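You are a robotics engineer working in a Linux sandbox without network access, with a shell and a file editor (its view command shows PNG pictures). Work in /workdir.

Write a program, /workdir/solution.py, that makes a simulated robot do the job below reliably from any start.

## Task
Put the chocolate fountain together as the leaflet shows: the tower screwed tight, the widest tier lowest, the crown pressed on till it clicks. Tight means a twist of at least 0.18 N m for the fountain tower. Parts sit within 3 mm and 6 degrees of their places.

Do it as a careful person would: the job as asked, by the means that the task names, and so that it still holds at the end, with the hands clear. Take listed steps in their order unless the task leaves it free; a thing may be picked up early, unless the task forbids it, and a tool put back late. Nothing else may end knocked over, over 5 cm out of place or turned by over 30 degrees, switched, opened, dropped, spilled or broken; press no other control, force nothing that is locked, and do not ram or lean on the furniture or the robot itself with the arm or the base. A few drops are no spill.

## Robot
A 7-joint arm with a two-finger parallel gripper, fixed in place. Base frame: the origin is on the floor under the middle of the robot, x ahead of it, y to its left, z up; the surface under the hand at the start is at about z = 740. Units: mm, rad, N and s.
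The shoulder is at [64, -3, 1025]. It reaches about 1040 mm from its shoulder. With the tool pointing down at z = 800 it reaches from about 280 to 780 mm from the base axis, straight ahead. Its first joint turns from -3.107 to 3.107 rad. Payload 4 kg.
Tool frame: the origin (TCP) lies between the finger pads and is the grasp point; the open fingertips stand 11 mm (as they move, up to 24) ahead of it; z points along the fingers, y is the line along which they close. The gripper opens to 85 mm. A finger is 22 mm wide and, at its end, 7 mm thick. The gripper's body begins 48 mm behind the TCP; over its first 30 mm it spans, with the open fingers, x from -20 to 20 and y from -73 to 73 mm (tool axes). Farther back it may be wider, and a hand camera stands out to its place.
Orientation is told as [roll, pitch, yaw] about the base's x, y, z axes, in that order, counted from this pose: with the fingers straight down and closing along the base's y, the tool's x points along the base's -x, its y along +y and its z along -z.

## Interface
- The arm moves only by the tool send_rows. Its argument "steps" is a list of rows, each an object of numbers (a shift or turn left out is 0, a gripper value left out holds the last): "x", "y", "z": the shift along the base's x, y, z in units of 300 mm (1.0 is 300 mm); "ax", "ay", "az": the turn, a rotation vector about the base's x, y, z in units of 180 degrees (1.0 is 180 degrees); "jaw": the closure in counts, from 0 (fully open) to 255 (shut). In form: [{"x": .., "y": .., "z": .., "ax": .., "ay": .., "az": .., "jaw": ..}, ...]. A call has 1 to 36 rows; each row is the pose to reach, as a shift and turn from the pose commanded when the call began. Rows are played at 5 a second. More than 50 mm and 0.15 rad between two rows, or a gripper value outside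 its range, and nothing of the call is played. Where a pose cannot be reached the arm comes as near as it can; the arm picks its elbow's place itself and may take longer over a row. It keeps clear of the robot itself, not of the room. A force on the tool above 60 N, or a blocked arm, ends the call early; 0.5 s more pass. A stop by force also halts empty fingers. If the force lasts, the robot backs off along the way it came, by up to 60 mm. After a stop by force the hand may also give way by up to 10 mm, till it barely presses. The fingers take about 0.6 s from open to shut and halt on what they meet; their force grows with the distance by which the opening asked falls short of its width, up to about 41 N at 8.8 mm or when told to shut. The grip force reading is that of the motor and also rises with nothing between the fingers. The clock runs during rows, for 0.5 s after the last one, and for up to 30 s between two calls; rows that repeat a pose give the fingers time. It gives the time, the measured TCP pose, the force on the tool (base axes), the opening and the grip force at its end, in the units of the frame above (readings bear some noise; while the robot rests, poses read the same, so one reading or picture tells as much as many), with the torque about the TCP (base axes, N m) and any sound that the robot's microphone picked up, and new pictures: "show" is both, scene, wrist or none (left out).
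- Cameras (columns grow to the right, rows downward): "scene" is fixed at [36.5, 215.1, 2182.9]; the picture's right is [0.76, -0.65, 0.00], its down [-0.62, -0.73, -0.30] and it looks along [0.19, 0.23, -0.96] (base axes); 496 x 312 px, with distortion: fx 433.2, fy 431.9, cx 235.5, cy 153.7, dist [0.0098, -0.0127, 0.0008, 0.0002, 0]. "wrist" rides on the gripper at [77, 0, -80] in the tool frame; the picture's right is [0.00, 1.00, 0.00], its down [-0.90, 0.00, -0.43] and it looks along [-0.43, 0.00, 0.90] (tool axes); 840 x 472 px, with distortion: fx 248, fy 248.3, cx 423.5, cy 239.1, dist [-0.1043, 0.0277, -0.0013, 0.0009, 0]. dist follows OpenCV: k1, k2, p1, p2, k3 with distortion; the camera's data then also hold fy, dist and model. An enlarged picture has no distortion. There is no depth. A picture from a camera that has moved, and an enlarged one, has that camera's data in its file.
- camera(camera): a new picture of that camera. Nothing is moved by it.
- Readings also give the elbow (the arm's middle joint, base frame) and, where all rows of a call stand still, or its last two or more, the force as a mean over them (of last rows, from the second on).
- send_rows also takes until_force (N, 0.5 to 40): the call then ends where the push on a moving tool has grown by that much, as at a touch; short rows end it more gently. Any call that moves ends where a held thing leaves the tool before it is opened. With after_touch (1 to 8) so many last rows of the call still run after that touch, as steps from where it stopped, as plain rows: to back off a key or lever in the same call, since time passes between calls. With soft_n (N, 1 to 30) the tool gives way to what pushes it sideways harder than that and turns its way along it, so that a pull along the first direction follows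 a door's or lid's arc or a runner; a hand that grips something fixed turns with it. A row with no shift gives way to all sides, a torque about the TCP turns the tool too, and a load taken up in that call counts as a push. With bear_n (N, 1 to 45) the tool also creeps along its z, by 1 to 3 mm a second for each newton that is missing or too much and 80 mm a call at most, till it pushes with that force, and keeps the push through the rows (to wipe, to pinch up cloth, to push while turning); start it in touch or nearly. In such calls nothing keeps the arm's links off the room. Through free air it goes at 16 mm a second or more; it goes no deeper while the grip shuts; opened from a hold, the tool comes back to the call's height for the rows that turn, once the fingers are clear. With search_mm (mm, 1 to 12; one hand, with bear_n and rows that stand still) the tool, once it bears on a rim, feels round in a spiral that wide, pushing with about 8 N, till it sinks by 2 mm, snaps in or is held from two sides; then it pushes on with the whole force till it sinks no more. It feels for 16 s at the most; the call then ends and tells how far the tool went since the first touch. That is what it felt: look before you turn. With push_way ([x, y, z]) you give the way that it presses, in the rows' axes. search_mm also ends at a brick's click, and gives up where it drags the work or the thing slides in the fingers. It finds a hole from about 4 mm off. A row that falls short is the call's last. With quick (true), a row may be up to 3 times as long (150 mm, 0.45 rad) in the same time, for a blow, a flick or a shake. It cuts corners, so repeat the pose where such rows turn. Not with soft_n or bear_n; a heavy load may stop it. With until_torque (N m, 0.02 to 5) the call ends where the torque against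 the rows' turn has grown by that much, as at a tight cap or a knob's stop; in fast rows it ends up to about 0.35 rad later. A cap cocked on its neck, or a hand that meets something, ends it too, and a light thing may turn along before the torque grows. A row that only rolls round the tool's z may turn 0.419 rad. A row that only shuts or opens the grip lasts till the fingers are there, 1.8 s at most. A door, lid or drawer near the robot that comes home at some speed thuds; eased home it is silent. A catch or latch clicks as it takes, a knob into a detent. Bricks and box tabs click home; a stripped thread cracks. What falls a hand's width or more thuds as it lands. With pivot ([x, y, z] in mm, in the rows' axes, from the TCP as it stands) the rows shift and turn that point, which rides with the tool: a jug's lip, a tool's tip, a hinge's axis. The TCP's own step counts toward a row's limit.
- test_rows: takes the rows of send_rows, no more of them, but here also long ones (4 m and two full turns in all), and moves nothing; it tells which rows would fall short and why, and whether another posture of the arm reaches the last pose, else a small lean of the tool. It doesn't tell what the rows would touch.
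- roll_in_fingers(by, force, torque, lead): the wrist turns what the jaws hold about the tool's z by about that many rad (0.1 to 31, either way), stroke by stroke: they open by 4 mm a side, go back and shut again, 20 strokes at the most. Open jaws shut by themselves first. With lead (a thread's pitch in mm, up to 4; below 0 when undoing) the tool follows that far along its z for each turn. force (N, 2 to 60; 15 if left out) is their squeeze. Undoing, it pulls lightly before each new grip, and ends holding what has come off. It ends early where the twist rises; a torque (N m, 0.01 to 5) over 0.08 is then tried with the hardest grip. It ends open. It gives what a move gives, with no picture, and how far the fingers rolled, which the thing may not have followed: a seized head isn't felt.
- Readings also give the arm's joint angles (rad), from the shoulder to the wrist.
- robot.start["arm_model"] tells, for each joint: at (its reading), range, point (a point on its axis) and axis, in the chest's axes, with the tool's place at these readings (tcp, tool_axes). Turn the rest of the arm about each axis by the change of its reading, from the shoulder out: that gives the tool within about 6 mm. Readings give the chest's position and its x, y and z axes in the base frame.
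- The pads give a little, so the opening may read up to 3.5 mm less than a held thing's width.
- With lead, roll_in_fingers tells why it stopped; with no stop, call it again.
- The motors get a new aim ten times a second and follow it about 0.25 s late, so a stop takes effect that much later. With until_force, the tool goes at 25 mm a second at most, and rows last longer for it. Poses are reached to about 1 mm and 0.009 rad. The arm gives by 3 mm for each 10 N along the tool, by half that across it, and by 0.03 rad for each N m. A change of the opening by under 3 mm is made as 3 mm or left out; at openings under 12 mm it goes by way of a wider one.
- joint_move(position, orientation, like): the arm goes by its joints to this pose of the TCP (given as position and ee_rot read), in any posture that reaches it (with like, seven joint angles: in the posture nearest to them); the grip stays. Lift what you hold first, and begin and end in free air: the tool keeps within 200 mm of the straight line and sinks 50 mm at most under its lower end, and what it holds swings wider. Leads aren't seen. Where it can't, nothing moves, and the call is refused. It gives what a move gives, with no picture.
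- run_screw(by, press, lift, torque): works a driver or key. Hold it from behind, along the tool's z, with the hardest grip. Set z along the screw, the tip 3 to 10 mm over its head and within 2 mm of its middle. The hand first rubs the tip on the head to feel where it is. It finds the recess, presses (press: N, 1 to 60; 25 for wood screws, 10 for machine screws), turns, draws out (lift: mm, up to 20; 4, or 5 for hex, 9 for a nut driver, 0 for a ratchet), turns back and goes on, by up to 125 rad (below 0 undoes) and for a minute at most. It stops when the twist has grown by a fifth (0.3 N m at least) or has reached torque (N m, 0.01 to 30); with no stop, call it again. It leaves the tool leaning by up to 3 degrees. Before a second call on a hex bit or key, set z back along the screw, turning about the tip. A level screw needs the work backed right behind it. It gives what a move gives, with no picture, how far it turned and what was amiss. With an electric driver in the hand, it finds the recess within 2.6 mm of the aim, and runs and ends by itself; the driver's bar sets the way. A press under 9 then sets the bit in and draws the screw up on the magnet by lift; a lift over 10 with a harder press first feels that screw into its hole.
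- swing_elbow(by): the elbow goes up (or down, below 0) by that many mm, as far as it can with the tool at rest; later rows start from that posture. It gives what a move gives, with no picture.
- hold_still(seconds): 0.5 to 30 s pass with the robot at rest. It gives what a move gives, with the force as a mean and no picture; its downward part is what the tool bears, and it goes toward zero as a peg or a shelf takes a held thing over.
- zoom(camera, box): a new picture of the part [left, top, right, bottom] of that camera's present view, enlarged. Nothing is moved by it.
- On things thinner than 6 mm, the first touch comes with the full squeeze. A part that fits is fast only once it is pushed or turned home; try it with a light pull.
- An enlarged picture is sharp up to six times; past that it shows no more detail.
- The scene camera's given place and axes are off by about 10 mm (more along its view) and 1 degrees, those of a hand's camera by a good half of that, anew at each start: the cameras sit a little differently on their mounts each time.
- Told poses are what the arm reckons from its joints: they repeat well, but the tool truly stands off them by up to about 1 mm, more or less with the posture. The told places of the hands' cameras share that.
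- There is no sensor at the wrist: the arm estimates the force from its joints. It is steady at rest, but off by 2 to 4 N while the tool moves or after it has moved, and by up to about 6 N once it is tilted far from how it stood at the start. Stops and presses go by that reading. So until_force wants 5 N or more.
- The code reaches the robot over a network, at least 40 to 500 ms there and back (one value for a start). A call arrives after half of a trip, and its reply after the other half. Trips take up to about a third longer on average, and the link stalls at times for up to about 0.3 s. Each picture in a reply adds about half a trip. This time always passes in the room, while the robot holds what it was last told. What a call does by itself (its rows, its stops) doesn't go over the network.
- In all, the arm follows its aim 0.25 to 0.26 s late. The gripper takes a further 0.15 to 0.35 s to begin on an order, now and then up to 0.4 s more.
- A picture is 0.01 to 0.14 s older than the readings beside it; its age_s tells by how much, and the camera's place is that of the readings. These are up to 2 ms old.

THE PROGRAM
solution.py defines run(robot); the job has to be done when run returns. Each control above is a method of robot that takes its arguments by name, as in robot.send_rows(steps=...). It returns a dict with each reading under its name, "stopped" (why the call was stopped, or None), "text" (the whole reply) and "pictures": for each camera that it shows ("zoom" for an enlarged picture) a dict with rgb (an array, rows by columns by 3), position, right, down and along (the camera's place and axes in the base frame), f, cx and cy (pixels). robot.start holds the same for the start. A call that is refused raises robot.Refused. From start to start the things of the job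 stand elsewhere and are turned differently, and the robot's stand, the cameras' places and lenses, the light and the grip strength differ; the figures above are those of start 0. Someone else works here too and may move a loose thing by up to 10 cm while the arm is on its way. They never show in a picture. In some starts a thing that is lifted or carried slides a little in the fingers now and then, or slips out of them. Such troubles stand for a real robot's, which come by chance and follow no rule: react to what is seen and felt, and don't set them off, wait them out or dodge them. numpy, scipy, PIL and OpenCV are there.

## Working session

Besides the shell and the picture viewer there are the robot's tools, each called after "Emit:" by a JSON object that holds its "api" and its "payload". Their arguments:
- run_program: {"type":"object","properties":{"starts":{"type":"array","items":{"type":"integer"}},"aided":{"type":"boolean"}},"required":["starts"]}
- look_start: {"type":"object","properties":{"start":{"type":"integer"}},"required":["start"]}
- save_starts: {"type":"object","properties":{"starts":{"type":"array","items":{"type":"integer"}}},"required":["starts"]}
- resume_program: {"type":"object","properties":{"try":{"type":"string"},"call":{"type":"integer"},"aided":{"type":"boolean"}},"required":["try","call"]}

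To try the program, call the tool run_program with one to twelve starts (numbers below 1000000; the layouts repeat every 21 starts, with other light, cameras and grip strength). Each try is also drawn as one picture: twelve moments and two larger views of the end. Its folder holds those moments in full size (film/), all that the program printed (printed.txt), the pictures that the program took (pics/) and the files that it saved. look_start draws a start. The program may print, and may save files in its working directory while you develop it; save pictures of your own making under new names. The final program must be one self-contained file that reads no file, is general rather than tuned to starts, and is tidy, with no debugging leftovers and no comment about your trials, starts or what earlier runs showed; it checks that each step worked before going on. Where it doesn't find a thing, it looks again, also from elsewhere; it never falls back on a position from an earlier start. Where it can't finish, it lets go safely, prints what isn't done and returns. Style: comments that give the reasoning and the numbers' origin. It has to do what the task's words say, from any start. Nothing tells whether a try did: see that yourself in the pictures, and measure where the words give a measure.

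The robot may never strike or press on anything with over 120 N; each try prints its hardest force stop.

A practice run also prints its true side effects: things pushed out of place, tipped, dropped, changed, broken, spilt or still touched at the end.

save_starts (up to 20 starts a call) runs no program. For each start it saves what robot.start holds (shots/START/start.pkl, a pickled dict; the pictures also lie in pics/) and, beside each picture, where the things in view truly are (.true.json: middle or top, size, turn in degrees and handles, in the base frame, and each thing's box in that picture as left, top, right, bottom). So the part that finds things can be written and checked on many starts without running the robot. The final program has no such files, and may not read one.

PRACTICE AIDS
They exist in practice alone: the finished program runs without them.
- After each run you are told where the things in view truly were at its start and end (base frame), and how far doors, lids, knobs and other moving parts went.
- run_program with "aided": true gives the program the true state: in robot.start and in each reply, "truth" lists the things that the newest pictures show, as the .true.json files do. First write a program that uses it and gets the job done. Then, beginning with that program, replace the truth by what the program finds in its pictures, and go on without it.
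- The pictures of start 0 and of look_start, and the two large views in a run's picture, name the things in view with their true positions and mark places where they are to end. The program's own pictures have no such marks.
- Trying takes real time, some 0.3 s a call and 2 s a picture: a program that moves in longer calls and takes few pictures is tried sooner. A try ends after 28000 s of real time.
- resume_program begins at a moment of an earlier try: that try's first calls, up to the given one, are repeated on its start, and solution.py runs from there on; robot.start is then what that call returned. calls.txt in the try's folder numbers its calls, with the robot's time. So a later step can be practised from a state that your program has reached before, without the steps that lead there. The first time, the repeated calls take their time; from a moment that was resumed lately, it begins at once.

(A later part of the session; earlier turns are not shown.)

```bash
cd /workdir && cat src/30_finding.py
```

```text
# ------------------------------------------------------------ finding the board and the parts

class Slab(namedtuple('Slab', 'middle yaw half')):
    """The board, or the table's front part: u runs along it, v across and away from the robot."""

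    @property
    def axes(self):
        return np.array([heading(self.yaw), heading(self.yaw + np.pi / 2), UP])

    def point(self, u, v, z=BOARD_Z):
        return np.stack(np.broadcast_arrays(u, v, z), -1) @ self.axes + self.middle * [1, 1, 0]

    def local(self, points):
        return (points - self.middle * [1, 1, 0]) @ self.axes.T

    def beyond(self, points):
        """How far the points are outside its ends and its sides."""
        return np.abs(self.local(points)[..., :2]) - self.half


class Bench(namedtuple('Bench', 'table board leaflet')):
    """What stays put.  The leaflet is given by its lower edge, from which it leans back."""

    def fixtures(self):
        return [Body(shape, self.board.point(*place), UP) for shape, place in FIXTURES.items()]

    def floor(self, points):
        return np.where(self.board.beyond(points).max(-1) < 0, BOARD_Z, TABLE_Z)

    def to_floor(self, points):
        """Signed distance to the board or the table under it."""
        out = np.concatenate([self.board.beyond(points), points[..., 2:] - BOARD_Z], -1)
        box = np.linalg.norm(np.maximum(out, 0), axis=-1) + np.minimum(out.max(-1), 0)
        return np.minimum(box, points[..., 2] - TABLE_Z)

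    def to_leaflet(self, points):
        """It leans back by some 35 degrees; 25 leaves room for error."""
        u, v, z = np.moveaxis(self.leaflet.local(points), -1, 0)
        return np.maximum(np.abs(u) - self.leaflet.half[0], 0.42 * (z - TABLE_Z) - 0.91 * v)

    def rest(self, shape, middle, axis):
        """The body with its middle over that place, let down till it touches."""
        body = Body(shape, middle - axis * shape.height / 2, axis)
        skin = body.skin()
        return body._replace(foot=body.foot + UP * (self.floor(skin) - skin[:, 2]).max())


def rise_across(views, points, measure):
    """For rows of points on the table: how a measure of the colour rises from row to row, as the
    mean along the row.  Steps are clipped, so that a few things lying across count for little."""
    total = count = 0
    for view in views:
        seen = cv2.remap(view.log, view.pixel(points).astype(np.float32), None, cv2.INTER_LINEAR,
                         borderValue=(np.nan,) * 3) @ measure
        rise = np.clip(np.pad(seen[4:] - seen[:-4], ((2, 2), (0, 0))), -0.12, 0.12)
        total, count = total + np.nansum(rise, 1), count + np.isfinite(rise).sum(1)
    return total / np.maximum(count, points.shape[1] / 2)


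def find_table(views, near, yaws, reach):
    """The table's front edge and its two ends: there warm wood meets grey floor or wall.  Gives
    how clear they are, and the table's front part (as deep as parts may lie)."""
    shifts, warmth, best = np.arange(-reach, reach, reach / 60)[:, None], np.array([1, 0, -1]), (-1, None)
    for yaw in yaws:
        frame = Slab(near, yaw, None)
        front = rise_across(views, frame.point(np.arange(-400, 400, 6), shifts - TABLE_HALF[1], TABLE_Z), warmth)
        v = shifts[front.argmax(), 0]
        along = v + np.arange(10, 400, 6) - TABLE_HALF[1]
        ends = [rise_across(views, frame.point(side * (TABLE_HALF[0] - shifts), along, TABLE_Z), warmth)
                for side in (-1, 1)]
        left, right = [shifts[end.argmax(), 0] for end in ends]
        merit = (2 * front.max() + ends[0].max() + ends[1].max()) / 4
        if merit > best[0]:
            best = merit, Slab(frame.point((left - right) / 2, v), yaw, TABLE_HALF - [(left + right) / 2, 0])
    return best


def find_board(views, table):
    """The board lies within the table's edges, nearly square to them; it casts a thin shadow."""
    shifts, light, best = np.arange(-60, 60, 1.0)[:, None], np.ones(3) / 3, (-1, None)
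    start = table.point(0, BOARD_HALF[1] + 30 - table.half[1])
    for yaw in table.yaw + np.radians(np.arange(-4, 4.1, 0.25)):
        frame, place, merit = Slab(start, yaw, BOARD_HALF), [], 0
        for k, rows in enumerate((lambda a, b: frame.point(a, b), lambda a, b: frame.point(b, a))):
            along, clear = np.arange(5 - BOARD_HALF[1 - k], BOARD_HALF[1 - k], 3), 0
            for side in (-1, 1):
                points = rows(shifts + side * BOARD_HALF[k], along)
                inside = table.beyond(points)[..., k].max(1) < -8
                clear = clear + np.where(inside, -side * rise_across(views, points, light), -1)
            place.append(shifts[clear.argmax(), 0])
            merit += clear.max() * BOARD_HALF[1 - k]
        if merit > best[0]:
            best = merit, Slab(frame.point(*place), yaw, BOARD_HALF)
    return best[1]


def colour_maps(view, board):
    """How red, blue, grey or dark each pixel is beside the board, which cancels the colour cast."""
    grid = board.point(*np.meshgrid(np.arange(-390, 400, 15), np.arange(-160, 170, 15))).reshape(-1, 3)
    x, y = view.pixel(grid[view.shows(grid)]).astype(int).T
    d = view.log - np.median(view.log[y, x] if len(x) > 50 else view.log.reshape(-1, 3), 0)
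    red, blue, light = d[..., 0] - d[..., 1], d[..., 2] - d[..., :2].mean(2), d.mean(2)
    around = cv2.resize(cv2.medianBlur(np.clip(128 + 60 * light[::8, ::8], 0, 255).astype(np.uint8), 19),
                        light.shape[::-1]) / 60 - 128 / 60
    red, blue, grey, dark = np.clip(np.float32([red / 0.12 - 1, blue / 0.15 - 4, blue / 0.12 - 0.4,
                                                (around - light) / 0.35 - 0.4]), 0, 1)
    return dict(red=red, blue=blue, grey=grey * (1 - blue), dark=dark * (1 - red))


def find_leaflet(views, table, board):
    """The leaflet's lower edge: the front of a grey patch behind the board that is wider than any part."""
    step = 4
    u, v = np.meshgrid(np.arange(15 - table.half[0], table.half[0] - 15, step), np.arange(-130, 330, step), indexing='ij')
    points = table.point(u, v + 100, TABLE_Z)
    seen = np.array([cv2.remap(colour_maps(view, board)['grey'], view.pixel(points).astype(np.float32), None,
                               cv2.INTER_LINEAR, borderValue=np.nan) for view in views])
    grey = np.nansum(seen, 0) > 0.5 * np.isfinite(seen).sum(0) - 0.01          # unseen counts as grey
    grey &= board.local(points)[..., 1] > BOARD_HALF[1]
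    grey = cv2.morphologyEx(cv2.morphologyEx(grey.astype(np.uint8), cv2.MORPH_CLOSE, np.ones((3, 3))), cv2.MORPH_OPEN,
                            cv2.getStructuringElement(cv2.MORPH_ELLIPSE, (15, 15)))
    front = points[np.arange(len(u)), np.where(grey.any(1), grey.argmax(1), -1)]
    best = None, None
    for i, j in itertools.combinations(range(0, len(front), 6), 2):
        edge = Slab(front[i], np.arctan2(*(front[j] - front[i])[1::-1]), None)
        off = edge.local(front)[:, 1]
        on = (np.abs(off) < 5) & (table.local(front)[:, 1] < table.half[1])
        merit = on.sum() - 3 * (off < -10).sum()
        if on.any() and (best[0] is None or merit > best[0]):
            low, high = edge.local(front[on])[[0, -1], 0]
            best = merit, Slab(edge.point((low + high) / 2, 0), edge.yaw, np.array([(high - low) / 2 + 25, 0]))
    return best[1] or Slab(table.point(0, table.half[1]), table.yaw, table.half)


class Search:
    """Looks for parts in a set of views.  Colour proposes places, edges decide; what has been
    found is painted out, so that it isn't taken for something else."""

    def __init__(self, views, bench, known=()):
        self.views, self.bench, self.board, self.known = views, bench, bench.board, []
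        self.colours = [colour_maps(view, bench.board) for view in views]
        for view, maps in zip(views, self.colours):
            # Floor, wall and leaflet are grey or dark as well.
            below = view.on_level(np.moveaxis(np.indices(view.rgb.shape[:2])[::-1], 0, -1), TABLE_Z)
            off = np.abs(bench.table.local(below)[..., :2] - [0, 200]) > bench.table.half + [-3, 197]
            for name in ('grey', 'dark'):
                maps[name][off.any(-1) | (bench.to_leaflet(below) < 5)] = np.nan
        for body in known:
            self.paint_out(body)

    def paint_out(self, body):
        self.known.append(body)
        for view, maps in zip(self.views, self.colours):
            hull = cv2.convexHull(np.clip(view.pixel(body.skin()), -2000, 2000).astype(np.int32))
            for colour in maps.values():
                cv2.fillConvexPoly(colour, hull, np.nan)

    def share(self, colour, points):
        """For sets of points: the mean of that colour over those that show."""
        total = count = 0
        for view, maps in zip(self.views, self.colours):
            value = cv2.remap(maps[colour], view.pixel(points).astype(np.float32), None,
                              cv2.INTER_NEAREST, borderValue=np.nan)
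            total, count = total + np.nansum(value, 1), count + np.isfinite(value).sum(1)
        return total / np.maximum(count, 0.6 * points.shape[1])

    def seeds(self, shape, axes, number):
        """The places and axes where the part's colour fills its outline best, and not its surroundings."""
        u, v = np.meshgrid(np.arange(-460, 461, 7.0), np.arange(-215, 331, 7.0))
        places, merits = self.board.point(u, v).reshape(-1, 3), []
        places[:, 2] = self.bench.floor(places)
        for axis in axes:
            body = Body(shape, -axis * shape.height / 2, axis)
            lift, colour = -UP * body.lowest(), shape.colour
            skin, out = body.skin(), heading(np.arange(16) * np.pi / 8)
            inside = skin[np.linspace(0, len(skin) - 1, 24).astype(int)]
            around = skin[(skin @ out.T).argmax(0)] + 9 * out
            if shape is TOWER and abs(axis[2]) > 0.9:
                # Upright steel mirrors the board; only the bore stands out.
                colour, inside, around = 'dark', UP * shape.height / 2 + 7 * out, UP * shape.height / 2 + 22 * out
            merit = self.share(colour, places[:, None] + lift + inside[::4])
            some = merit > 0.3
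            merit[some] = (self.share(colour, places[some, None] + lift + inside)
                           - 0.7 * self.share(colour, places[some, None] + lift + around)) if some.any() else 0
            merits.append(merit * some)
        merits = np.array(merits)
        for _ in range(number):
            k, i = np.unravel_index(merits.argmax(), merits.shape)
            if merits[k, i] < 0.25:
                return
            merits[:, np.linalg.norm(places - places[i], axis=1) < 0.7 * shape.radius + 6] = 0
            yield places[i], axes[k]

    def variants(self, shape, place, axis):
        """The ways in which the part may rest there; over the board's edge it leans outward."""
        if abs(axis[2]) < 0.9:
            axes = [sign * turn(UP * a) @ axis + UP * pitch for sign in (1, -1) for a in (-0.07, 0, 0.07)
                    for pitch in (-0.08, 0, 0.08)]
            if shape.height < 2 * shape.radius:
                axes = [turn(UP * a) @ axis for a in np.arange(12) * np.pi / 6]
            return [self.bench.rest(shape, place, unit(a)) for a in axes]
        bodies = [self.bench.rest(shape, place, axis)]
        if shape is RING:
            bodies.append(bodies[0]._replace(foot=bodies[0].foot + 8 * UP))        # on its stand
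        outward = self.board.axes[:2] * np.sign(self.board.local(place)[:2, None])
        outward = list(outward[self.board.beyond(place) > -20])
        for out in outward + [unit(a + b) for a, b in itertools.combinations(outward, 2)]:
            bodies += [self.bench.rest(shape, place, turn_onto(UP, unit(UP + s * out)) @ axis)
                       for s in (0.15, 0.3, 0.45, 0.65) if s < 16 / shape.radius]
        return bodies

    def find(self, shape, axes, number=1):
        """The best fits of that shape, so many at most."""
        fits = []
        for place, axis in self.seeds(shape, axes, 5 + 2 * number):
            tries = []
            for body in self.variants(shape, place, axis):
                reach = 10 + shape.size / 10
                slid = [slide(body, view, reach, self.known) for view in self.views
                        if len(view.edges_of(body, self.known)[0]) > 0.5 * len(body.outline(view.eye)[0])]
                tries += sorted(slid, key=lambda t: -t[0])[:1]
            for _, body in sorted(tries, key=lambda t: -t[0])[:2]:
                fits.append(fit(body, self.views, self.known, slack=(10, 10, 3), lean=0.1))
        if shape is TOWER and fits:
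            fits.append(best_fit(max(fits, key=self.merit).body, self.views, self.known, (5, 5, 3), 0.04))
        found = []
        for seen in sorted(fits, key=lambda f: -self.merit(f)):
            if len(found) < number and self.merit(seen) > 0.45 and self.is_free(seen.body):
                found.append(seen)
                self.paint_out(seen.body)
        return found

    def merit(self, seen):
        # The tiers differ in nothing but the skirt's rim.
        return min(seen.match, seen.first) if seen.body.shape in TIERS else seen.match

    def is_free(self, body):
        """Whether the body rests on the board or the table and runs through nothing known."""
        skin = body.skin()
        return -5 < self.bench.to_floor(skin).min() < 12 and all(
            np.linalg.norm(body.middle - other.middle) > 0.7 * (body.shape.radius + other.shape.radius)
            and other.distance(skin).min() > -5 for other in self.known)


LYING = list(heading(np.arange(24) * np.pi / 24))
```

```bash
cd /workdir && cat src/40_arm.py src/50_planning.py
```

```text
# --------------------------------------------------------------------------------- the arm

REST = np.diag([-1.0, 1.0, -1.0])      # the tool's axes at roll = pitch = yaw = 0
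WRIST_BACK = 310.0                     # from the TCP to the sixth joint, as in the arm's model


def tool_axes(z, x):
    """Tool orientations with the fingers along z and the camera as far as may be toward x."""
    z = unit(z)
    y = unit(np.cross(z, x))
    return np.stack([np.cross(y, z), y, z], -1)


def leaning(azimuth, tilt):
    """The fingers lean from straight down toward the azimuth; the camera is on the upper side."""
    out = heading(azimuth)
    return tool_axes(out * np.sin(tilt) - UP * np.cos(tilt), out * np.cos(tilt) + UP * np.sin(tilt))


def pad_points(gap):
    """The corners and edges of the finger pads, in the tool frame."""
    tip = tip_ahead(gap)
    return np.array([(x, side * (gap / 2 + y), tip - z) for x in (-11, 0, 11) for side in (-1, 1)
                     for y, z in ((0, 0), (7.5, 0), (0, 12), (12.5, 7), (12.5, 20), (0, 26), (12.5, 33))])


def hand_balls(gap):
    """Balls (x, y, z, radius) in the tool frame that cover the hand behind the pads.  Read off
    pictures of the hand from two sides, with the fingers open, half shut and shut."""
    tip, y = tip_ahead(gap), gap / 2
    knuckle, elbow = np.array([y + 24, tip - 47]), np.array([57 + gap / 14, -62 - gap / 4])
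    balls = []
    for side in (-1, 1):
        for a, b, xs, r in (([y + 7, tip - 42], knuckle, (-6, 6), 8), (knuckle, elbow, (-6, 6), 8),
                            ([y + 7, tip - 45], [13, -78], (-13, 13), 7)):
            balls += [(x, side * b_y, b_z, r) for x in xs for b_y, b_z in np.linspace(a, b, 4)]
        balls += [(x, side * 14, -56, 8) for x in (-12, 0, 12)] + [(0, side * 14, -70, 21), (0, side * 30, -86, 21)]
    balls += [(x, 0, -56, 8) for x in (-12, 0, 12)]
    balls += [(27 * np.cos(t), 27 * np.sin(t), -110, 13) for t in np.arange(8) * np.pi / 4]
    balls += [(0, 0, -z, 40) for z in range(130, 250, 28)] + [(0, 0, -272, 50), (0, 0, -WRIST_BACK, 66)]
    balls += [(-43, 0, -93, 17), (-43, 0, -108, 17)]                        # cable box
    balls += [(79, 0, -98, 19), (62, 0, -104, 10), (48, 0, -110, 10)]       # camera and its stalk
    balls += [(x, y, -152, 18) for x in (42, 62) for y in (-34, -11, 11, 34)]   # the wrist's own housing
    return np.array(balls, float)


def placed(points, p, R):
    """Tool-frame points in the base frame, for one pose or many."""
    return p[..., None, :] + points @ np.swapaxes(R, -1, -2)


LINK_RADII = np.array([55.0, 62, 56, 52, 50, 50])


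def link_centres(elbow, wrist):
    """Where the balls stand that cover the upper arm's end, the elbow and the forearm."""
    return np.stack([0.75 * elbow] + [elbow + s * (wrist - elbow) for s in (0, 0.2, 0.4, 0.6, 0.8)], -2)


def to_mast(points):
    """Distance to the robot's own mast and the head on it, as triangulated from scene pictures."""
    return np.minimum(np.linalg.norm(points[..., :2] - [-60, 175], axis=-1) - 35,
                      np.linalg.norm(points - [-40, 190, 1540], axis=-1) - 115)


class Arm:
    """The robot's readings, kinematics and plain moves."""

    def __init__(self, robot):
        self.robot = robot
        model, chest = robot.start['arm_model'], np.array(robot.start['chest position'])
        self.zero, self.points, self.axes = np.array(model['at']), model['point'] + chest, unit(model['axis'])
        self.tcp, self.tool = model['tcp'] + chest, Rotation.from_matrix(np.transpose(model['tool_axes'])).as_matrix()
        self.limits = np.array(model['range'])
        upright = self.forward(np.zeros(7))[2][0]
        self.shoulder = np.r_[upright[0, :2], upright[1, 2]]
        self.upper, self.fore = upright[3, 2] - upright[1, 2], upright[5, 2] - upright[3, 2]
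        self.mount = np.zeros(6)
        self.note(robot.start)

    def note(self, reply):
        self.reply = reply
        self.p = np.array(reply['position'], float)
        self.R = Rotation.from_euler('xyz', reply['ee_rot']).as_matrix() @ REST
        self.q, self.gap = np.array(reply['joint angles']), reply['finger_gap']
        return reply

    def forward(self, q):
        """TCP, tool axes and joint places for rows of joint angles."""
        q = np.atleast_2d(q)
        R, shift, joints = np.eye(3)[None], np.zeros((len(q), 3)), []
        for i in range(7):
            joints.append(R @ self.points[i] + shift)
            R = R @ turn(np.outer(q[:, i] - self.zero[i], self.axes[i]))
            shift = joints[-1] - R @ self.points[i]
        return R @ self.tcp + shift, R @ self.tool, np.stack(joints, 1)

    def postures(self, p, R):
        """Six postures for each pose (wrist bent either way; elbow up or swung away from the mast),
        their costs, and the balls round their links.  The cost grows near a joint's stop, near the
        mast and near a singularity: at all of these the arm would move its elbow unasked."""
        wrist = p - WRIST_BACK * R[..., 2] - self.shoulder
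        reach, out = np.linalg.norm(wrist, axis=-1), np.hypot(wrist[..., 0], wrist[..., 1])
        q4 = np.arccos(np.clip((reach ** 2 - self.upper ** 2 - self.fore ** 2) / (2 * self.upper * self.fore), -1, 1))
        postures = []
        for q3 in (0.0, -0.55, -1.1):
            aside = np.arcsin(np.clip(-self.fore * np.sin(q4) * np.sin(q3) / out, -1, 1))
            q1 = np.arctan2(wrist[..., 1], wrist[..., 0]) - aside
            q2 = (np.arctan2(out * np.cos(aside), wrist[..., 2])
                  - np.arctan2(self.fore * np.sin(q4) * np.cos(q3), self.upper + self.fore * np.cos(q4)))
            forearm = (turn(np.outer(q1, UP)) @ turn(np.outer(q2, [0, 1, 0])) @ turn(-q3 * UP)
                       @ turn(np.outer(q4, [0, 1, 0])))
            W = np.swapaxes(forearm, -1, -2) @ R * [-1, -1, 1]
            postures += [np.stack([q1, q2, q3 + 0 * q1, q4, -np.arctan2(s * W[..., 1, 2], s * W[..., 0, 2]),
                                   s * np.arccos(np.clip(W[..., 2, 2], -1, 1)),
                                   -np.arctan2(s * W[..., 2, 1], -s * W[..., 2, 0])], -1) for s in (1, -1)]
        q = np.array(postures)
        elbow = self.upper * (heading(q[..., 0]) * np.sin(q[..., 1:2]) + UP * np.cos(q[..., 1:2]))
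        links = self.shoulder + link_centres(elbow, wrist)
        mast = (to_mast(links) - LINK_RADII).min(-1)
        room = np.minimum(q - self.limits[:, 0], self.limits[:, 1] - q).min(-1)
        cost = (8 * np.maximum(0.3 - room, 0) + 8 * np.maximum(0.45 - np.abs(q[..., 5]), 0) - 0.5 * q[..., 2]
                + 8 * np.maximum(0.55 - q4, 0) + 0.02 * np.maximum(280 - out, 0) + 0.05 * np.maximum(40 - mast, 0))
        return q, np.where((room > 0.07) & (q4 > 0.25) & (out > 200) & (mast > 12), cost, np.inf), links

    def rows(self, poses, gap=None, **options):
        """Plays poses (p, R) as rows.  Rows count from the pose last commanded, which differs from
        the measured one only by the arm's sag; so counting from the measured pose cancels that."""
        steps = []
        for p, R in poses:
            values = np.r_[(p - self.p) / 300, Rotation.from_matrix(R @ self.R.T).as_rotvec() / np.pi]
            steps.append(dict(zip(('x', 'y', 'z', 'ax', 'ay', 'az'), values.tolist())))
            if gap is not None:
                steps[-1]['jaw'] = int(np.clip(round((85 - gap) / 0.335), 0, 255))   # 0.335 mm a count
        return self.note(self.robot.send_rows(steps=steps, **options))

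    def line(self, p, R=None, stride=30.0, **options):
        """Goes straight to a pose, stride mm to a row; tells whether the call was stopped."""
        R = self.R if R is None else R
        spin = Rotation.from_matrix(R @ self.R.T).as_rotvec()
        n = int(min(max(np.linalg.norm(p - self.p) / stride, np.linalg.norm(spin) / 0.1), 35)) + 1
        poses = [(self.p + s * (p - self.p), turn(s * spin) @ self.R) for s in np.arange(1, n + 1) / n]
        return bool(self.rows(poses, **options)['stopped'])

    def set_gap(self, gap):
        self.rows([(self.p, self.R)], gap=gap)

    def swing(self, q, pose=None):
        """Goes to a posture along the straight line in joint space, which the planner has checked;
        in short legs, so that the arm keeps to it.  pose: where the TCP is to end exactly."""
        legs = np.linspace(self.q, q, int(np.abs(q - self.q).max() / 0.8) + 2)
        for start, end in zip(legs, legs[1:]):
            ps, Rs, _ = self.forward(np.linspace(start, end, 33)[1:])
            p, R = pose if pose is not None and np.allclose(end, q) else (ps[-1], Rs[-1])
            try:
                self.note(self.robot.joint_move(position=p.tolist(), like=end.tolist(),
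                                                orientation=Rotation.from_matrix(R @ REST).as_euler('xyz').tolist()))
            except self.robot.Refused:
                log('REFUSED', start, end)  # DEV
                self.rows(list(zip(ps[:-1], Rs[:-1])) + [(p, R)])
            if self.reply['stopped'] or np.abs(self.q - end).max() > 0.3: log('  SWING', end, self.q, self.reply['stopped'])  # DEV
            if self.reply['stopped'] or np.linalg.norm(self.p - p) > 25:
                raise Trouble('the arm fell short on its way: %s' % self.reply['stopped'])

    def look(self, points=None, margin=10.0):
        """An enlarged wrist picture that takes in the points; without any, the whole view."""
        box = [0, 0, 840, 472]
        if points is not None:
            # The told lens: f = 248 px and barrel distortion; the box is given in its picture.
            c = ((points - self.p) @ self.R - CAMERA_AT - self.mount[:3]) @ CAMERA_AXES.T
            xy = np.clip(c[:, :2] / np.maximum(c[:, 2:], 20), [-1.9, -1.1], [1.9, 1.1])
            r2 = np.minimum((xy * xy).sum(1, keepdims=True), 3)
            uv = [423.5, 239.1] + 248 * xy * (1 - 0.1043 * r2 + 0.0277 * r2 * r2)
            half = (uv.max(0) - uv.min(0)) / 2 + 248 * margin / max(c[:, 2].mean(), 50)
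            half = np.array([420, 236]) * np.clip((half / [420, 236]).max(), 1 / 6, 1)
            middle = np.clip((uv.max(0) + uv.min(0)) / 2, half, [840, 472] - half)
            box = np.round(np.r_[middle - half, middle + half]).astype(int).tolist()
        picture = self.robot.zoom(camera='wrist', box=box)['pictures']['zoom']
        # The arm may have settled a little since the last reading; the picture has its present pose.
        self.R = Rotation.from_matrix(np.transpose([picture[k] for k in ('right', 'down', 'along')]) @ CAMERA_AXES).as_matrix()
        self.p = picture['position'] - self.R @ CAMERA_AT
        return View(picture, (self.p, self.R), self.gap, self.mount)


# -------------------------------------------------------------------------------- planning

# held: the part in the tool's frame; width: what the fingers close on.
Grip = namedtuple('Grip', 'held width cost')
Plan = namedtuple('Plan', 'cost p R q')
HAND_MARGIN, LINK_MARGIN = 28.0, 10.0      # kept clear on the way; joint moves stray by less

# Where a part may be gripped round its axis: from, to (heights), the width there, and the lowest
# height that a fingertip may have without touching the skirt or what the part is set on.
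BANDS = {RING: [(0, 6, 48, -3)], SLEEVE: [(0, 22, 42, 2.5)], CROWN: [(20, 28, 58, 3)],
         AUGER: [(180, 202, 14, 182)], TOWER: [(h - 20, h + 20, 34, 0) for h in (100, 75, 125, 150, 170)],
         **{tier: [(tier.height - 14.5, tier.height, 44.4, tier.height - 13.5)] for tier in TIERS}}


def round_grips(shape, tilts):
    """Grips with the part's axis between the pads, at a tilt (degrees) to the fingers; a positive
    tilt has the camera on the part's upper side."""
    for rank, (low, high, width, floor) in enumerate(BANDS[shape]):
        for tilt, depth, extra in itertools.product(np.radians(tilts), (11, 6), (0, 4)):
            sin, cos = np.sin(tilt), np.cos(tilt)
            height = max((low + high) / 2, floor + 11 * abs(sin) + depth * cos) + extra
            # The longer the line of contact, the less the part can swivel between the pads.
            along = np.linspace(low, high, 21) - height
            share = np.mean((np.abs(along * sin) < 11) & (-along * cos < depth))
            if share > 0.2 and (depth == 11 or abs(sin) > 0.7) and (not extra or high - low < 30):
                axis = np.array([sin, 0, -cos])
                held = Body(shape, UP * (tip_ahead(width) - depth) - height * axis, axis)
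                # The foot of a long part has to find its seat, so the camera had better see it.
                edges = View.planned(np.zeros(3), np.eye(3), width).edges_of(held)[0]
                blind = shape.height > 100 and not ((edges - held.foot) @ axis < 15).any()
                yield Grip(held, width, 2 * (1 - share) + 0.15 * rank + 0.7 * (depth < 11) + blind)


def wall_grips():
    """The bowl is wider than the hand opens, so its wall is pinched, 22 mm down from the rim."""
    rim, down = np.array([91.0, 0, 41.2]), unit([-26.2, 0, -40.5])
    for swivel, side in itertools.product((0, -0.3, 0.3, -0.55, 0.55), (1, -1)):
        R = tool_axes(down, np.array([0, side, 0])) @ turn([0, swivel, 0])
        p = rim + (22 - 10 * abs(swivel)) * down - tip_ahead(4) * R[:, 2]
        yield Grip(Body(BOWL, np.zeros(3), UP).seen_from(p, R), 4.0, 2 * abs(swivel))


def poses_onto(body, held, count=36):
    """All round the body's axis: the tool poses at which the held part would be that body."""
    R = turn(np.outer(np.arange(count) * 2 * np.pi / count, body.axis)) @ turn_onto(held.axis, body.axis)
    return body.foot - R @ held.foot, R


def way_in(R):
    """The direction from which the open fingers come: as near to from above as their plane allows."""
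    return unit(UP - R[..., 1] * R[..., 2, 1:2])


def penalty(clear, least, ample):
    return np.where(clear < least, np.inf, 2 * np.maximum((ample - clear) / (ample - least), 0) ** 2)


class Planner:
    """Knows where everything stands, and picks poses and ways that keep clear of it."""

    def __init__(self, arm):
        self.arm, self.bench = arm, None
        self.loose, self.built = [], []
        self.surveyed = False

    def shift_stack(self, shift):
        self.built = [body._replace(foot=body.foot + shift * [1, 1, 0]) for body in self.built]

    def to_room(self, points):
        """Distance to the leaflet and to the walls that may rise just beyond the table's ends."""
        if self.bench is None:
            return np.full(points.shape[:-1], np.inf)
        return np.minimum(WALL_GAP - self.bench.table.beyond(points)[..., 0], self.bench.to_leaflet(points))

    def to_things(self, points, but=None):
        """Distance to whatever is nearest.  Before the survey, nothing is taller than the auger."""
        own = np.minimum(to_mast(points), np.hypot(*np.moveaxis(points[..., :2] - self.arm.shoulder[:2], -1, 0)) - 110)
        clear = np.minimum(self.to_room(points), own)
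        if not self.surveyed:
            return np.minimum(clear, points[..., 2] - BOARD_Z - AUGER.height)
        clear = np.minimum(clear, self.bench.to_floor(points))
        for body in self.loose + self.built + self.bench.fixtures():
            near = np.square(points - body.middle).sum(-1) < (body.shape.size + 90) ** 2
            if body is not but and near.any():
                d = body.distance(points[near])
                clear[near] = np.minimum(clear[near], np.where(d > 58, np.inf, d))
        return clear

    def hand_cost(self, p, R, gap, but=None):
        """The pads may pass close by things; the rest of the hand is less well known."""
        balls = hand_balls(gap)
        pads = self.to_things(placed(pad_points(gap), p, R), but).min(-1)
        rest = (self.to_things(placed(balls[:, :3], p, R)) - balls[:, 3]).min(-1)
        return penalty(pads, 1.2, 6) + penalty(rest, 2, 22)

    def held_cost(self, p, R, held):
        return 0.0 if held is None else penalty(self.to_things(placed(held.skin(20), p, R)).min(-1), 12, 20)

    def best(self, stops, R, extra=0.0, gaps=(85,), but=None, travel=0.15):
        """The cheapest of many candidates.  Each is an orientation and a few stops along a straight
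        move, all reached in one posture; the plan is for the first stop."""
        cost = 0
        for p in stops:
            q, more, links = self.arm.postures(p, R)
            cost = np.maximum(cost, more + penalty((self.to_room(links) - LINK_RADII).min(-1), 15, 60))
            first = q if p is stops[0] else first
            cost[np.abs(q - first).max(-1) > 1.3] = np.inf
        cost = cost + travel * np.abs(first - self.arm.q).sum(-1)
        kind, cost = cost.argmin(0), cost.min(0) + extra
        for p, gap in zip(stops[::-1], (list(gaps) * len(stops))[len(stops) - 1::-1]):
            live = np.isfinite(cost)
            if live.any():
                cost[live] += self.hand_cost(p[live], R[live], gap, but) / len(stops) * 2
        i = cost.argmin()
        return Plan(cost[i], stops[0][i], R[i], first[kind[i], i])

    def plan_pick(self, body, grip, opening):
        p, R = poses_onto(body, grip.held)
        # The pads must close level enough not to scoop the part up, and the hand stays above it.
        extra = np.where((np.abs(R[:, 2, 1]) < 0.75) & (R[:, 2, 2] < 0.1), 1.5 * R[:, 2, 1] ** 2, np.inf)
        stops = [p + d * way_in(R) for d in (STAND_OFF, 25, 12, 0, 0)]
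        return self.best(stops, R, extra, [opening] * 4 + [grip.width], but=body)

    def plan_place(self, seat, rise, held, width, travel=0.15):
        """The part comes down onto its seat from rise mm above it."""
        p, R = poses_onto(seat, held)
        stops = [p + UP * rise * s for s in (1, 0.66, 0.33, 0)] + [p - 30 * R[..., 2]]
        return self.best(stops, R, 0.0, [width] * 3 + [min(width + 14, 85)] * 2, travel=travel)

    def choose_grip(self, body, grips, seats):
        """The grip that serves best both where the part lies and at one of the seats (body, rise)."""
        best = np.inf, None
        for grip in sorted(grips, key=lambda g: g.cost):
            if grip.cost > best[0]:
                break
            for play in (18, 9):
                pick = self.plan_pick(body, grip, grip.width + play)
                cost = grip.cost + pick.cost + 1.2 * (play < 18)
                for seat, rise in seats if cost < best[0] else ():
                    total = cost + self.plan_place(seat, rise, grip.held, grip.width, travel=0).cost
                    if total < best[0]:
                        best = total, (grip, grip.width + play, pick, seat)
        return best

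    def clearances(self, q, held):
        """For postures: the TCP, the tool's axes, and the clearance of the hand and of the links."""
        arm = self.arm
        p, R, joints = arm.forward(q)
        points = pad_points(arm.gap) if held is None else np.vstack([pad_points(arm.gap), held.skin(20)])
        balls = np.vstack([hand_balls(arm.gap), np.c_[points, np.zeros(len(points))]])
        links = arm.shoulder + link_centres(joints[:, 3] - arm.shoulder, joints[:, 5] - arm.shoulder)
        return (p, R, (self.to_things(placed(balls[:, :3], p, R)) - balls[:, 3]).min(-1),
                (np.minimum(self.to_room(links) - 10, to_mast(links)) - LINK_RADII).min(-1))

    def way_is_clear(self, start, end, held, first, last):
        """Checks the straight line between two postures.  The margins taper off toward the first
        and the last posture of a route, which may be close to things."""
        p, R, hand, links = self.clearances(np.linspace(start, end, int(np.abs(end - start).max() / 0.05) + 3), held)
        gone = np.r_[0, np.cumsum(np.linalg.norm(np.diff(p, axis=0), axis=1))]
        margin, least = HAND_MARGIN, LINK_MARGIN
        if first:
            margin, least = np.minimum(margin, hand[0] - 3 + 0.07 * gone), min(least, links[0] - 2)
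        if last:
            margin, least = np.minimum(margin, hand[-1] - 3 + 0.07 * (gone[-1] - gone)), min(least, links[-1] - 2)
        upright = held is None or (R @ held.axis)[:, 2].min() > min((R @ held.axis)[[0, -1], 2]) - 0.5
        return (hand > margin).all() and links.min() > least and upright

    def waypoints(self, p, R, q, held, strays):
        """Clear postures round a pose: higher, further back, further in, turned straight out from
        the shoulder, and so many strays that are drawn at random."""
        draw = np.random.default_rng(strays).standard_normal
        steps = np.array(list(itertools.product((0, 70, 150, 240, 330), (0, 70), (0, 120))))
        places = p + steps @ [UP, -R[:, 2], unit((self.arm.shoulder + [250, 250, 0] - p) * [1, 1, 0])]
        turned = leaning(np.arctan2(*(p - self.arm.shoulder)[1::-1]), 0.2)
        qs, cost, _ = self.arm.postures(
            np.vstack([places, places[8:], p + 150 * UP + 110 * draw((strays, 3))]),
            np.concatenate([[R] * 20 + [turned] * 12, turn(0.5 * draw((strays + 1, 3)))[1:] @ R]))
        kind = (0.2 * cost + np.abs(qs - q).sum(-1)).argmin(0)
        qs = np.array([q] + [qs[k, i] for i, k in enumerate(kind) if np.isfinite(cost[k, i])])
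        _, _, hand, links = self.clearances(qs, held)
        return list(qs[(hand > HAND_MARGIN) & (links > LINK_MARGIN)])

    def route(self, plan, held=None):
        """The shortest chain of postures to the plan's.  Legs are checked only once they are wanted."""
        arm = self.arm
        if self.way_is_clear(arm.q, plan.q, held, True, True):
            return [plan.q]
        for strays in (0, 40, 120):
            nodes = np.array([arm.q] + self.waypoints(arm.p, arm.R, arm.q, held, strays)
                             + self.waypoints(*plan[1:], held, strays) + [plan.q])
            lengths = np.linalg.norm((nodes[:, None] - nodes) * [1, 1, 0.5, 1, 0.5, 0.5, 0.3], axis=-1) ** 1.2 + 0.25
            checked = set()
            for _ in range(250 + 5 * strays):
                before = dijkstra(lengths, indices=0, return_predecessors=True)[1]
                if before[-1] < 0:
                    break
                path = [len(nodes) - 1]
                while path[0]:
                    path.insert(0, before[path[0]])
                for leg in zip(path, path[1:]):
                    if leg not in checked and not self.way_is_clear(*nodes[list(leg)], held, leg[0] == 0, leg[1] == path[-1]):
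                        lengths[leg] = np.inf
                        break
                    checked.add(leg)
                else:
                    if strays: log('  strays', strays, _)  # DEV
                    return nodes[path[1:]]
        raise NoWay('there is no clear way for the arm')

    def go(self, plan, held=None):
        if not np.isfinite(plan.cost):
            raise NoWay('the place is out of reach')
        *vias, end = self.route(plan, held)
        if held is not None and vias: log('  route', len(vias), np.abs(np.diff([self.arm.q] + vias + [end], axis=0)).sum(0))  # DEV
        for q in vias:
            self.arm.swing(q)
        self.arm.swing(end, (plan.p, plan.R))
```

```bash
cd /workdir && cat src/60_scout.py src/70_job.py
```

```text
# --------------------------------------------------------------------------- looking around

# Views of the motor for the camera's calibration, far apart in direction, distance and place in
# the picture: azimuth from straight out, tilt, distance, spot.  The last ones are spares.
CALIBRATION_VIEWS = [(0, 0.45, 420, (0, -0.3)), (-0.8, 0.8, 310, (0.45, -0.3)), (0.5, 0.75, 310, (-0.45, -0.2)),
                     (1.3, 0.15, 270, (0.3, 0)), (-1.4, 0.2, 270, (-0.3, -0.35)),
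                     (-0.5, 0.1, 300, (0.4, 0.2)), (0.7, 0.3, 350, (-0.4, 0.1)), (-0.2, 0.7, 340, (0, 0.1))]
# Rounds of the survey, each looking from elsewhere: the camera's (u, v) over the board, the tool's
# tilt, and the (v from, v to) that the picture takes in.
SURVEY_ROUNDS = [[(200, -80, 0.35, -225, 225), (170, 0, 0.75, 20, 330), (-170, 0, 0.75, 20, 330), (-200, -80, 0.35, -225, 225)],
                 [(-290, 40, 0.4, -200, 200), (0, -140, 0.45, -225, 225), (290, 40, 0.4, -200, 200)],
                 [(90, 90, 0.4, -120, 300), (-90, 90, 0.4, -120, 300), (-320, -130, 0.4, -225, 150), (320, -130, 0.4, -225, 150)]]


class Scout:
    """Takes the camera round, and keeps the planner's picture of the table up to date."""

    def __init__(self, planner):
        self.planner, self.arm = planner, planner.arm

    def go_to_see(self, point, azimuth, tilt, distance, spot=(0, 0), held=None):
        """Puts the camera where it sees the point at that spot of its picture (in focal lengths),
        or as nearly so as the arm and the room allow.  Tells whether it got there."""
        changes = np.array(list(itertools.product((0, -0.2, 0.2, -0.4, 0.4), (0, -0.12, 0.12, 0.25), (0, -0.1, 0.1, 0.25))))
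        R = np.array([leaning(azimuth + a, tilt + t) for a, t, _ in changes])
        rays = R @ unit(np.r_[spot, 1] @ CAMERA_AXES)
        p = point - distance * (1 + changes[:, 2:]) * rays - R @ CAMERA_AT
        return self.go_to_best(p, R, np.abs(changes) @ [2, 4, 5], held, 0.15)

    def go_to_best(self, p, R, cost, held, travel):
        planner = self.planner
        try:
            planner.go(planner.best([p], R, cost + planner.held_cost(p, R, held), [self.arm.gap], travel=travel), held)
        except NoWay:
            log('no way to see', p[0])  # DEV
            return False
        return True

    def sight(self, body, others, held=None):
        """Close views of the body's top from two sides.  If it can, the hand doesn't turn for them:
        the camera's errors are then the same as on a held part, and cancel."""
        arm, views = self.arm, []
        home, level, aside = arm.p, arm.R, unit(arm.R[:, 1] * [1, 1, 0])
        turned = np.array([leaning(a, tilt) for a in np.arange(12) * np.pi / 6 for tilt in (0.3, 0.8)])
        for side in (1, -1):
            shifts = np.array(list(itertools.product((20, 40, 70, 110), (0, -35, 35, -70, 70, -120, 120))))
            rays = turned @ unit(np.array([0.55 * side, -0.35, 1]) @ CAMERA_AXES)
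            p = np.vstack([home + shifts @ [side * aside, np.cross(UP, aside)]]
                          + [body.top - distance * rays - turned @ CAMERA_AT for distance in (240, 340)])
            R = np.array([level] * len(shifts) + 2 * list(turned))
            counts = []
            for pose in zip(p, R):
                view = View.planned(*pose, arm.gap)
                view.held = held and held.moved(*pose)
                counts.append(np.sum(view.edges_of(body, others)[0][:, 2] > body.top[2] - 25))
            share = np.array(counts) / max(*counts, 1)
            cost = np.r_[np.linalg.norm(shifts, axis=1) / 80, np.repeat([3, 3.5], len(turned))] + 6 * (1 - share)
            if self.go_to_best(p, R, np.where(share > 0.4, cost, np.inf), held, 0.5):
                log('  vantage', (arm.p - home) @ aside, (arm.p - home) @ np.cross(UP, aside), angle(arm.R[:, 2], level[:, 2]), max(counts))  # DEV
                skin = body.skin()
                views.append(arm.look(skin[skin[:, 2] > body.top[2] - 30], 12))
                views[-1].held = held and held.moved(arm.p, arm.R)
        if not views:
            raise Trouble('there is no place from which to see the %s' % body.shape.name)
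        return views

    def get_bearings(self):
        """Finds the table and the motor, and calibrates the wrist camera on the motor."""
        arm, planner = self.arm, self.planner
        # The scene camera is aimed at the work; its picture is too coarse for more than that.
        scene = arm.robot.start['pictures']['scene']
        aim = scene['position'] + np.array(scene['along']) * (BOARD_Z - scene['position'][2]) / scene['along'][2]
        out = np.arctan2(*(aim - arm.shoulder)[1::-1])
        # The hand may start beside a wall, so it first comes in and up without turning.
        arm.line(arm.shoulder + 380 * heading(out) + 85 * UP, stride=40)
        for aside in (0, 0.15, -0.15, 0.3, -0.3):
            R = leaning(out + aside, 0.3)
            planner.go(planner.best([(arm.shoulder + 420 * heading(out + aside) + 260 * UP - R @ CAMERA_AT)[None]], R[None]))
            arm.mount[:] = 0
            overview = arm.look()
            merit, table = find_table([overview], aim + 70 * heading(out), out + np.radians(np.arange(-150, -29)), 180)
            board = Slab(table.point(0, BOARD_HALF[1] + 30 - table.half[1]), table.yaw, BOARD_HALF)
            planner.bench = Bench(table, board, Slab(board.point(0, BOARD_HALF[1] + 15), table.yaw, table.half))
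            seeds = list(Search([overview], planner.bench).seeds(MOTOR, [UP], 1))
            log('table', merit, table.middle, np.degrees(table.yaw), table.half, 'motor', seeds)  # DEV
            if merit < 0.04 or not seeds:
                continue
            motor, views = Body(MOTOR, np.r_[seeds[0][0][:2], BOARD_Z], UP), []
            for azimuth, *rest in CALIBRATION_VIEWS:
                if len(views) < 5 and self.go_to_see(motor.at(80), out + azimuth, *rest):
                    views.append(arm.look(motor.skin(30), 25))
            motor, misfit = calibrate(motor, views) if views else (motor, np.inf)
            log('calibrated', misfit, arm.mount[:3], np.degrees(arm.mount[3:]), motor.foot)  # DEV
            if misfit < 5:       # standard deviations
                planner.built, self.overview = [motor], overview
                return
        raise Trouble('the motor is not to be seen')

    def sweep(self, places, held=None):
        board, views = self.planner.bench.board, []
        for u, v, tilt, near, far in places:
            point, eye = board.point(u, (near + far) / 2), board.point(u, v, BOARD_Z + 470)
            x, y, z = CAMERA_AXES @ ((point - eye) @ leaning(board.yaw + np.pi / 2, tilt))
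            if self.go_to_see(point, board.yaw + np.pi / 2, tilt, np.linalg.norm(point - eye), (x / z, y / z), held):
                views.append(self.arm.look(board.point(*np.meshgrid([u - 270, u + 270], [near, far])).reshape(-1, 3), 0))
        return views

    def find_stack(self, views):
        """The motor, with all that is on it, may have been moved by up to 100 mm."""
        built = self.planner.built
        widest = max(built, key=lambda body: body.shape.radius)
        others = [body for body in built if body is not widest]
        fits = [fit(slide(widest, view, 125, others)[1], views, slack=(10, 10, 1), lean=0.01) for view in views]
        seen = max(fits, key=lambda f: f.first)
        log('stack', seen.match, seen.first, seen.body.foot - widest.foot)  # DEV
        if seen.first < 0.35:
            raise Trouble('the motor is not to be seen')
        self.planner.shift_stack(seen.body.foot - widest.foot)

    def survey(self, wanted):
        """Finds the wanted shapes (a list with repeats), looking from further places while any is missing."""
        planner, views = self.planner, []
        for places in SURVEY_ROUNDS:
            views += self.sweep(places)
            if not planner.surveyed:
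                table, wide = planner.bench.table, views + [self.overview]
                table = find_table(wide, table.middle, table.yaw + np.radians(np.arange(-3, 3.1, 0.2)), 45)[1]
                board = find_board(views, table)
                planner.bench = Bench(table, board, find_leaflet(wide, table, board))
            self.find_stack(views)
            search, found = Search(views, planner.bench, planner.built + planner.bench.fixtures()[:2]), []
            # What is easily told by colour or size goes first and is then out of the way.
            for shape in [BOWL, RING, CROWN] + TIERS + [AUGER, TOWER, SLEEVE]:
                if shape in wanted:
                    found += search.find(shape, LYING + [UP] if shape is TOWER else [UP], wanted.count(shape))
            planner.loose, planner.surveyed = [seen.body for seen in found], True
            for seen in found: log('  found', show(seen.body), search.merit(seen))  # DEV
            dbg('survey', views, search.known)  # DEV
            if len(found) == len(wanted):
                break


# --------------------------------------------------------------------------------- the job

# height: of the part's foot over the motor's; guide: what it is threaded onto or into;
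# tilts: the grips that leave room for the hand there (degrees between fingers and axis).
Step = namedtuple('Step', 'shape height guide tilts')
TOWER_FOOT, THREAD, PITCH = 94.5, 9.5, 3.0      # screwed home, the tower stands on the ring
ABOVE, BESIDE = (0, 15, -15, 30, -30, 45, 60), (60, 68, 76)
STEPS = [Step(BOWL, 85.0, MOTOR, None), Step(RING, 88.5, MOTOR, ABOVE),
         Step(TOWER, TOWER_FOOT + THREAD, MOTOR, (60, 75, 90, 45, 105, 0)), Step(AUGER, 108.0, TOWER, ABOVE)]
for k, tier in enumerate(TIERS):     # a collar and a sleeve take up 40 mm of the tower between them
    if k:
        STEPS.append(Step(SLEEVE, TOWER_FOOT + 18 + 40 * k, TOWER, BESIDE))
    STEPS.append(Step(tier, TOWER_FOOT + 58 + 40 * k - tier.height, TOWER, BESIDE + ((45, 30, 15, 0) if k == 3 else ())))
STEPS.append(Step(CROWN, TOWER_FOOT + 181, TOWER, ABOVE))

TOUCH = 7.0       # N; the force reading is off by up to 4 N while the arm moves
TIGHT = 0.3       # N m; well over the 0.18 asked for, and under the 0.45 at which the motor turns along


class Job:
    def __init__(self, robot):
        self.arm = Arm(robot)
        self.planner = Planner(self.arm)
        self.scout = Scout(self.planner)
        self.steps = list(STEPS)
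        self.grip = None

    def seat(self, step):
        """Where the part is to sit, and from how far above that it is lowered."""
        motor = self.planner.built[0]
        seat = Body(step.shape, motor.at(step.height), UP)
        return seat, max(body.top[2] for body in self.planner.built) + 22 - seat.foot[2]

    def others(self, but=None):
        planner = self.planner
        return [body for body in planner.loose + planner.built + planner.bench.fixtures() if body is not but]

    # ---- picking up

    def fetch(self, step):
        planner = self.planner
        grips = list(wall_grips() if step.shape is BOWL else round_grips(step.shape, step.tilts))
        choices = [(*planner.choose_grip(body, grips, [self.seat(step)]), body)
                   for body in planner.loose if body.shape is step.shape]
        if not choices:
            raise Trouble('the %s is not to be seen' % step.shape.name)
        cost, choice, body = min(choices, key=lambda c: c[0])
        if choice is None:
            raise Trouble('there is no room to grip the %s' % step.shape.name)
        log('grip', step.shape.name, cost, 'tilt', np.degrees(np.arctan2(choice[0].held.axis[0], -choice[0].held.axis[2])), choice[0].held.foot, 'open', choice[1])  # DEV
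        self.take(body, *choice[:3])
        self.arm.line(self.arm.p + UP * (60 if step.shape is AUGER else 35), stride=12)
        self.check_held()

    def take(self, body, grip, opening, plan):
        """Looks at the part twice on the way in, and shuts the fingers on it."""
        arm, planner = self.arm, self.planner
        arm.set_gap(opening)
        planner.go(plan)
        seen, views, others = body, [], self.others(body)
        for distance in (22, 0):
            views.append(arm.look(seen.skin(), 14))
            result = best_fit(seen, views, others, slack=(4, 4, 2), lean=0.05)
            log('  seen', show(result.body), 'moved', result.body.middle - seen.middle, result.match, result.first)  # DEV
            dbg('take', views[-1:], [result.body], others)  # DEV
            seen = result.body
            if result.match < 0.4:
                raise Trouble('the %s is no longer where it was' % body.shape.name)
            R = turn_onto(body.axis, seen.axis) @ plan.R
            p = seen.foot - R @ grip.held.foot
            if arm.line(p + distance * way_in(R), R, stride=10, until_force=TOUCH):
                log('  touch', arm.reply['stopped'], arm.p - p, arm.reply['wrist_force'])  # DEV
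                if distance or np.linalg.norm(arm.p - p) > 3:
                    raise Trouble('the fingers met something on their way to the %s' % body.shape.name)
        # The rubber ring has to stay round to pass the stud, so it is squeezed only lightly.
        arm.set_gap(grip.width - 2 if body.shape is RING else 0)
        log('  gap', arm.gap, arm.reply['grip_force'], arm.reply['wrist_force'])  # DEV
        self.grip = grip._replace(held=seen.seen_from(arm.p, arm.R))
        planner.loose = [other for other in planner.loose if other is not body]
        self.check_held()

    def check_held(self):
        # The pads give, so the opening reads up to 3.5 mm short.
        if not max(self.grip.width - 6, 1.5) < self.arm.gap < self.grip.width + 4:
            name, self.grip = self.grip.held.shape.name, None
            raise Trouble('the %s is not in the fingers' % name)

    def measure_held(self):
        """The part settles, and may slide or swivel between the pads, but it stays midway between them."""
        arm = self.arm
        self.check_held()
        body = self.grip.held.moved(arm.p, arm.R)
        view = arm.look(body.skin(), 10)
        body = self.grip.held.moved(arm.p, arm.R)
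        seen = best_fit(body, [view], self.planner.built, slack=(3, 2, 3), lean=(0.03, 0.08, 0.03), axes=arm.R)
        held = seen.body.seen_from(arm.p, arm.R)
        log('  held', held.foot - self.grip.held.foot, np.degrees(np.cross(self.grip.held.axis, held.axis)), 'y', held.middle[1], held.axis[1], seen.match, seen.first)  # DEV
        dbg('held', [view], [seen.body], self.planner.built)  # DEV
        self.grip = self.grip._replace(held=held)

    # ---- putting on

    def sight_guide(self, step):
        """Measures where the stud or the tower stands, and comes back."""
        arm, planner = self.arm, self.planner
        guide = next(body for body in planner.built if body.shape is step.guide)
        rest = [body for body in planner.built if body is not guide]
        home = Plan(0, arm.p, arm.R, arm.q)
        views = self.scout.sight(guide, rest, self.grip.held)
        planner.go(home, self.grip.held)
        seen = best_fit(guide, views, rest, slack=(3, 3, 1.5), lean=0.005)
        log('  guide', seen.body.top - guide.top, seen.match, seen.first)  # DEV
        dbg('guide', views, [seen.body], rest)  # DEV
        if seen.match < 0.35:
            raise Trouble('the motor is no longer where it was')
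        planner.shift_stack(seen.body.top - guide.top)

    def pose_for(self, seat):
        """The pose nearest to the present one at which the held part would sit there."""
        R = turn_onto(self.arm.R @ self.grip.held.axis, seat.axis) @ self.arm.R
        return seat.foot - R @ self.grip.held.foot, R

    def put_on(self, step):
        arm, planner = self.arm, self.planner
        seat, rise = self.seat(step)
        planner.go(planner.plan_place(seat, rise, self.grip.held, self.grip.width), self.grip.held)
        self.measure_held()
        p, R = self.pose_for(seat)
        arm.line(p + rise * UP, R, stride=10)
        self.sight_guide(step)
        seat = self.seat(step)[0]
        self.measure_held()
        p, R = self.pose_for(seat)
        arm.line(p + (rise - 8) * UP, R, stride=4)
        log('  above', arm.p - p, arm.reply['wrist_force'])  # DEV
        truth(self, step.shape)  # DEV
        for attempt in range(3):
            arm.line(p - 5 * UP, R, stride=6, until_force=TOUCH)
            log('  down', arm.reply['stopped'] and arm.reply['stopped'][:30], arm.p - p, arm.reply['wrist_force'], arm.reply['torque'], sound(arm))  # DEV
            if arm.p[2] - p[2] < 3.5 or step.shape is CROWN:
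                break
            truth(self, step.shape)  # DEV
            checkpoint(self, 'stuck')  # DEV
            arm.rows([(arm.p, arm.R)] * 5, bear_n=9, search_mm=3, push_way=[0, 0, -1])
            log('  search', arm.reply['text'][-400:], arm.p - p)  # DEV
            p[:2] = arm.p[:2]
        if step.shape is CROWN:
            truth(self, step.shape)  # DEV
            checkpoint(self, 'crown')  # DEV
            for force in (10, 16, 22, 28, 34):
                arm.line(arm.p - 16 * UP, R, stride=2, until_force=force)
                log('  press', force, arm.reply['stopped'], arm.p - p, arm.reply['wrist_force'], sound(arm), list(arm.reply))  # DEV
                if sound(arm):
                    break
        self.measure_held()
        log('  part at', show(self.grip.held.moved(arm.p, arm.R)), 'seat', seat.foot)  # DEV
        self.let_go()
        truth(self, step.shape)  # DEV
        planner.built.append(self.seat(step)[0])

    def let_go(self):
        arm = self.arm
        arm.set_gap(min(self.grip.width + 14, 85))
        self.grip = None
        arm.line(arm.p - 45 * arm.R[:, 2], stride=12)

    def screw_tower(self):
        """The tower stands on its thread's start; it is taken anew from above and turned home."""
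        arm, planner = self.arm, self.planner
        tower, grip = planner.built[-1], Grip(Body(TOWER, UP * (TOWER.height - 12), -UP), 33.6, 0)
        self.take(tower, grip, 60, planner.plan_pick(tower, grip, 60))
        for _ in range(4):
            arm.note(arm.robot.roll_in_fingers(by=10, force=25, torque=TIGHT, lead=PITCH))
            log('  rolled', arm.reply['fingers rolled'], arm.reply['stopped'], arm.p, sound(arm))  # DEV
            if arm.reply['stopped']:
                break
        self.let_go()
        truth(self, TOWER)  # DEV
        planner.built[-1] = tower._replace(foot=tower.foot - THREAD * UP)

    def run(self):
        if not self.planner.surveyed:
            self.scout.get_bearings()
            self.scout.survey([step.shape for step in self.steps])
        while self.steps:
            checkpoint(self, self.steps[0].shape.name)  # DEV
            self.fetch(self.steps[0])
            self.put_on(self.steps[0])
            if self.steps[0].shape is TOWER:
                self.screw_tower()
            self.steps.pop(0)
        checkpoint(self, 'end')  # DEV


def run(robot):
    Job(robot).run()
```

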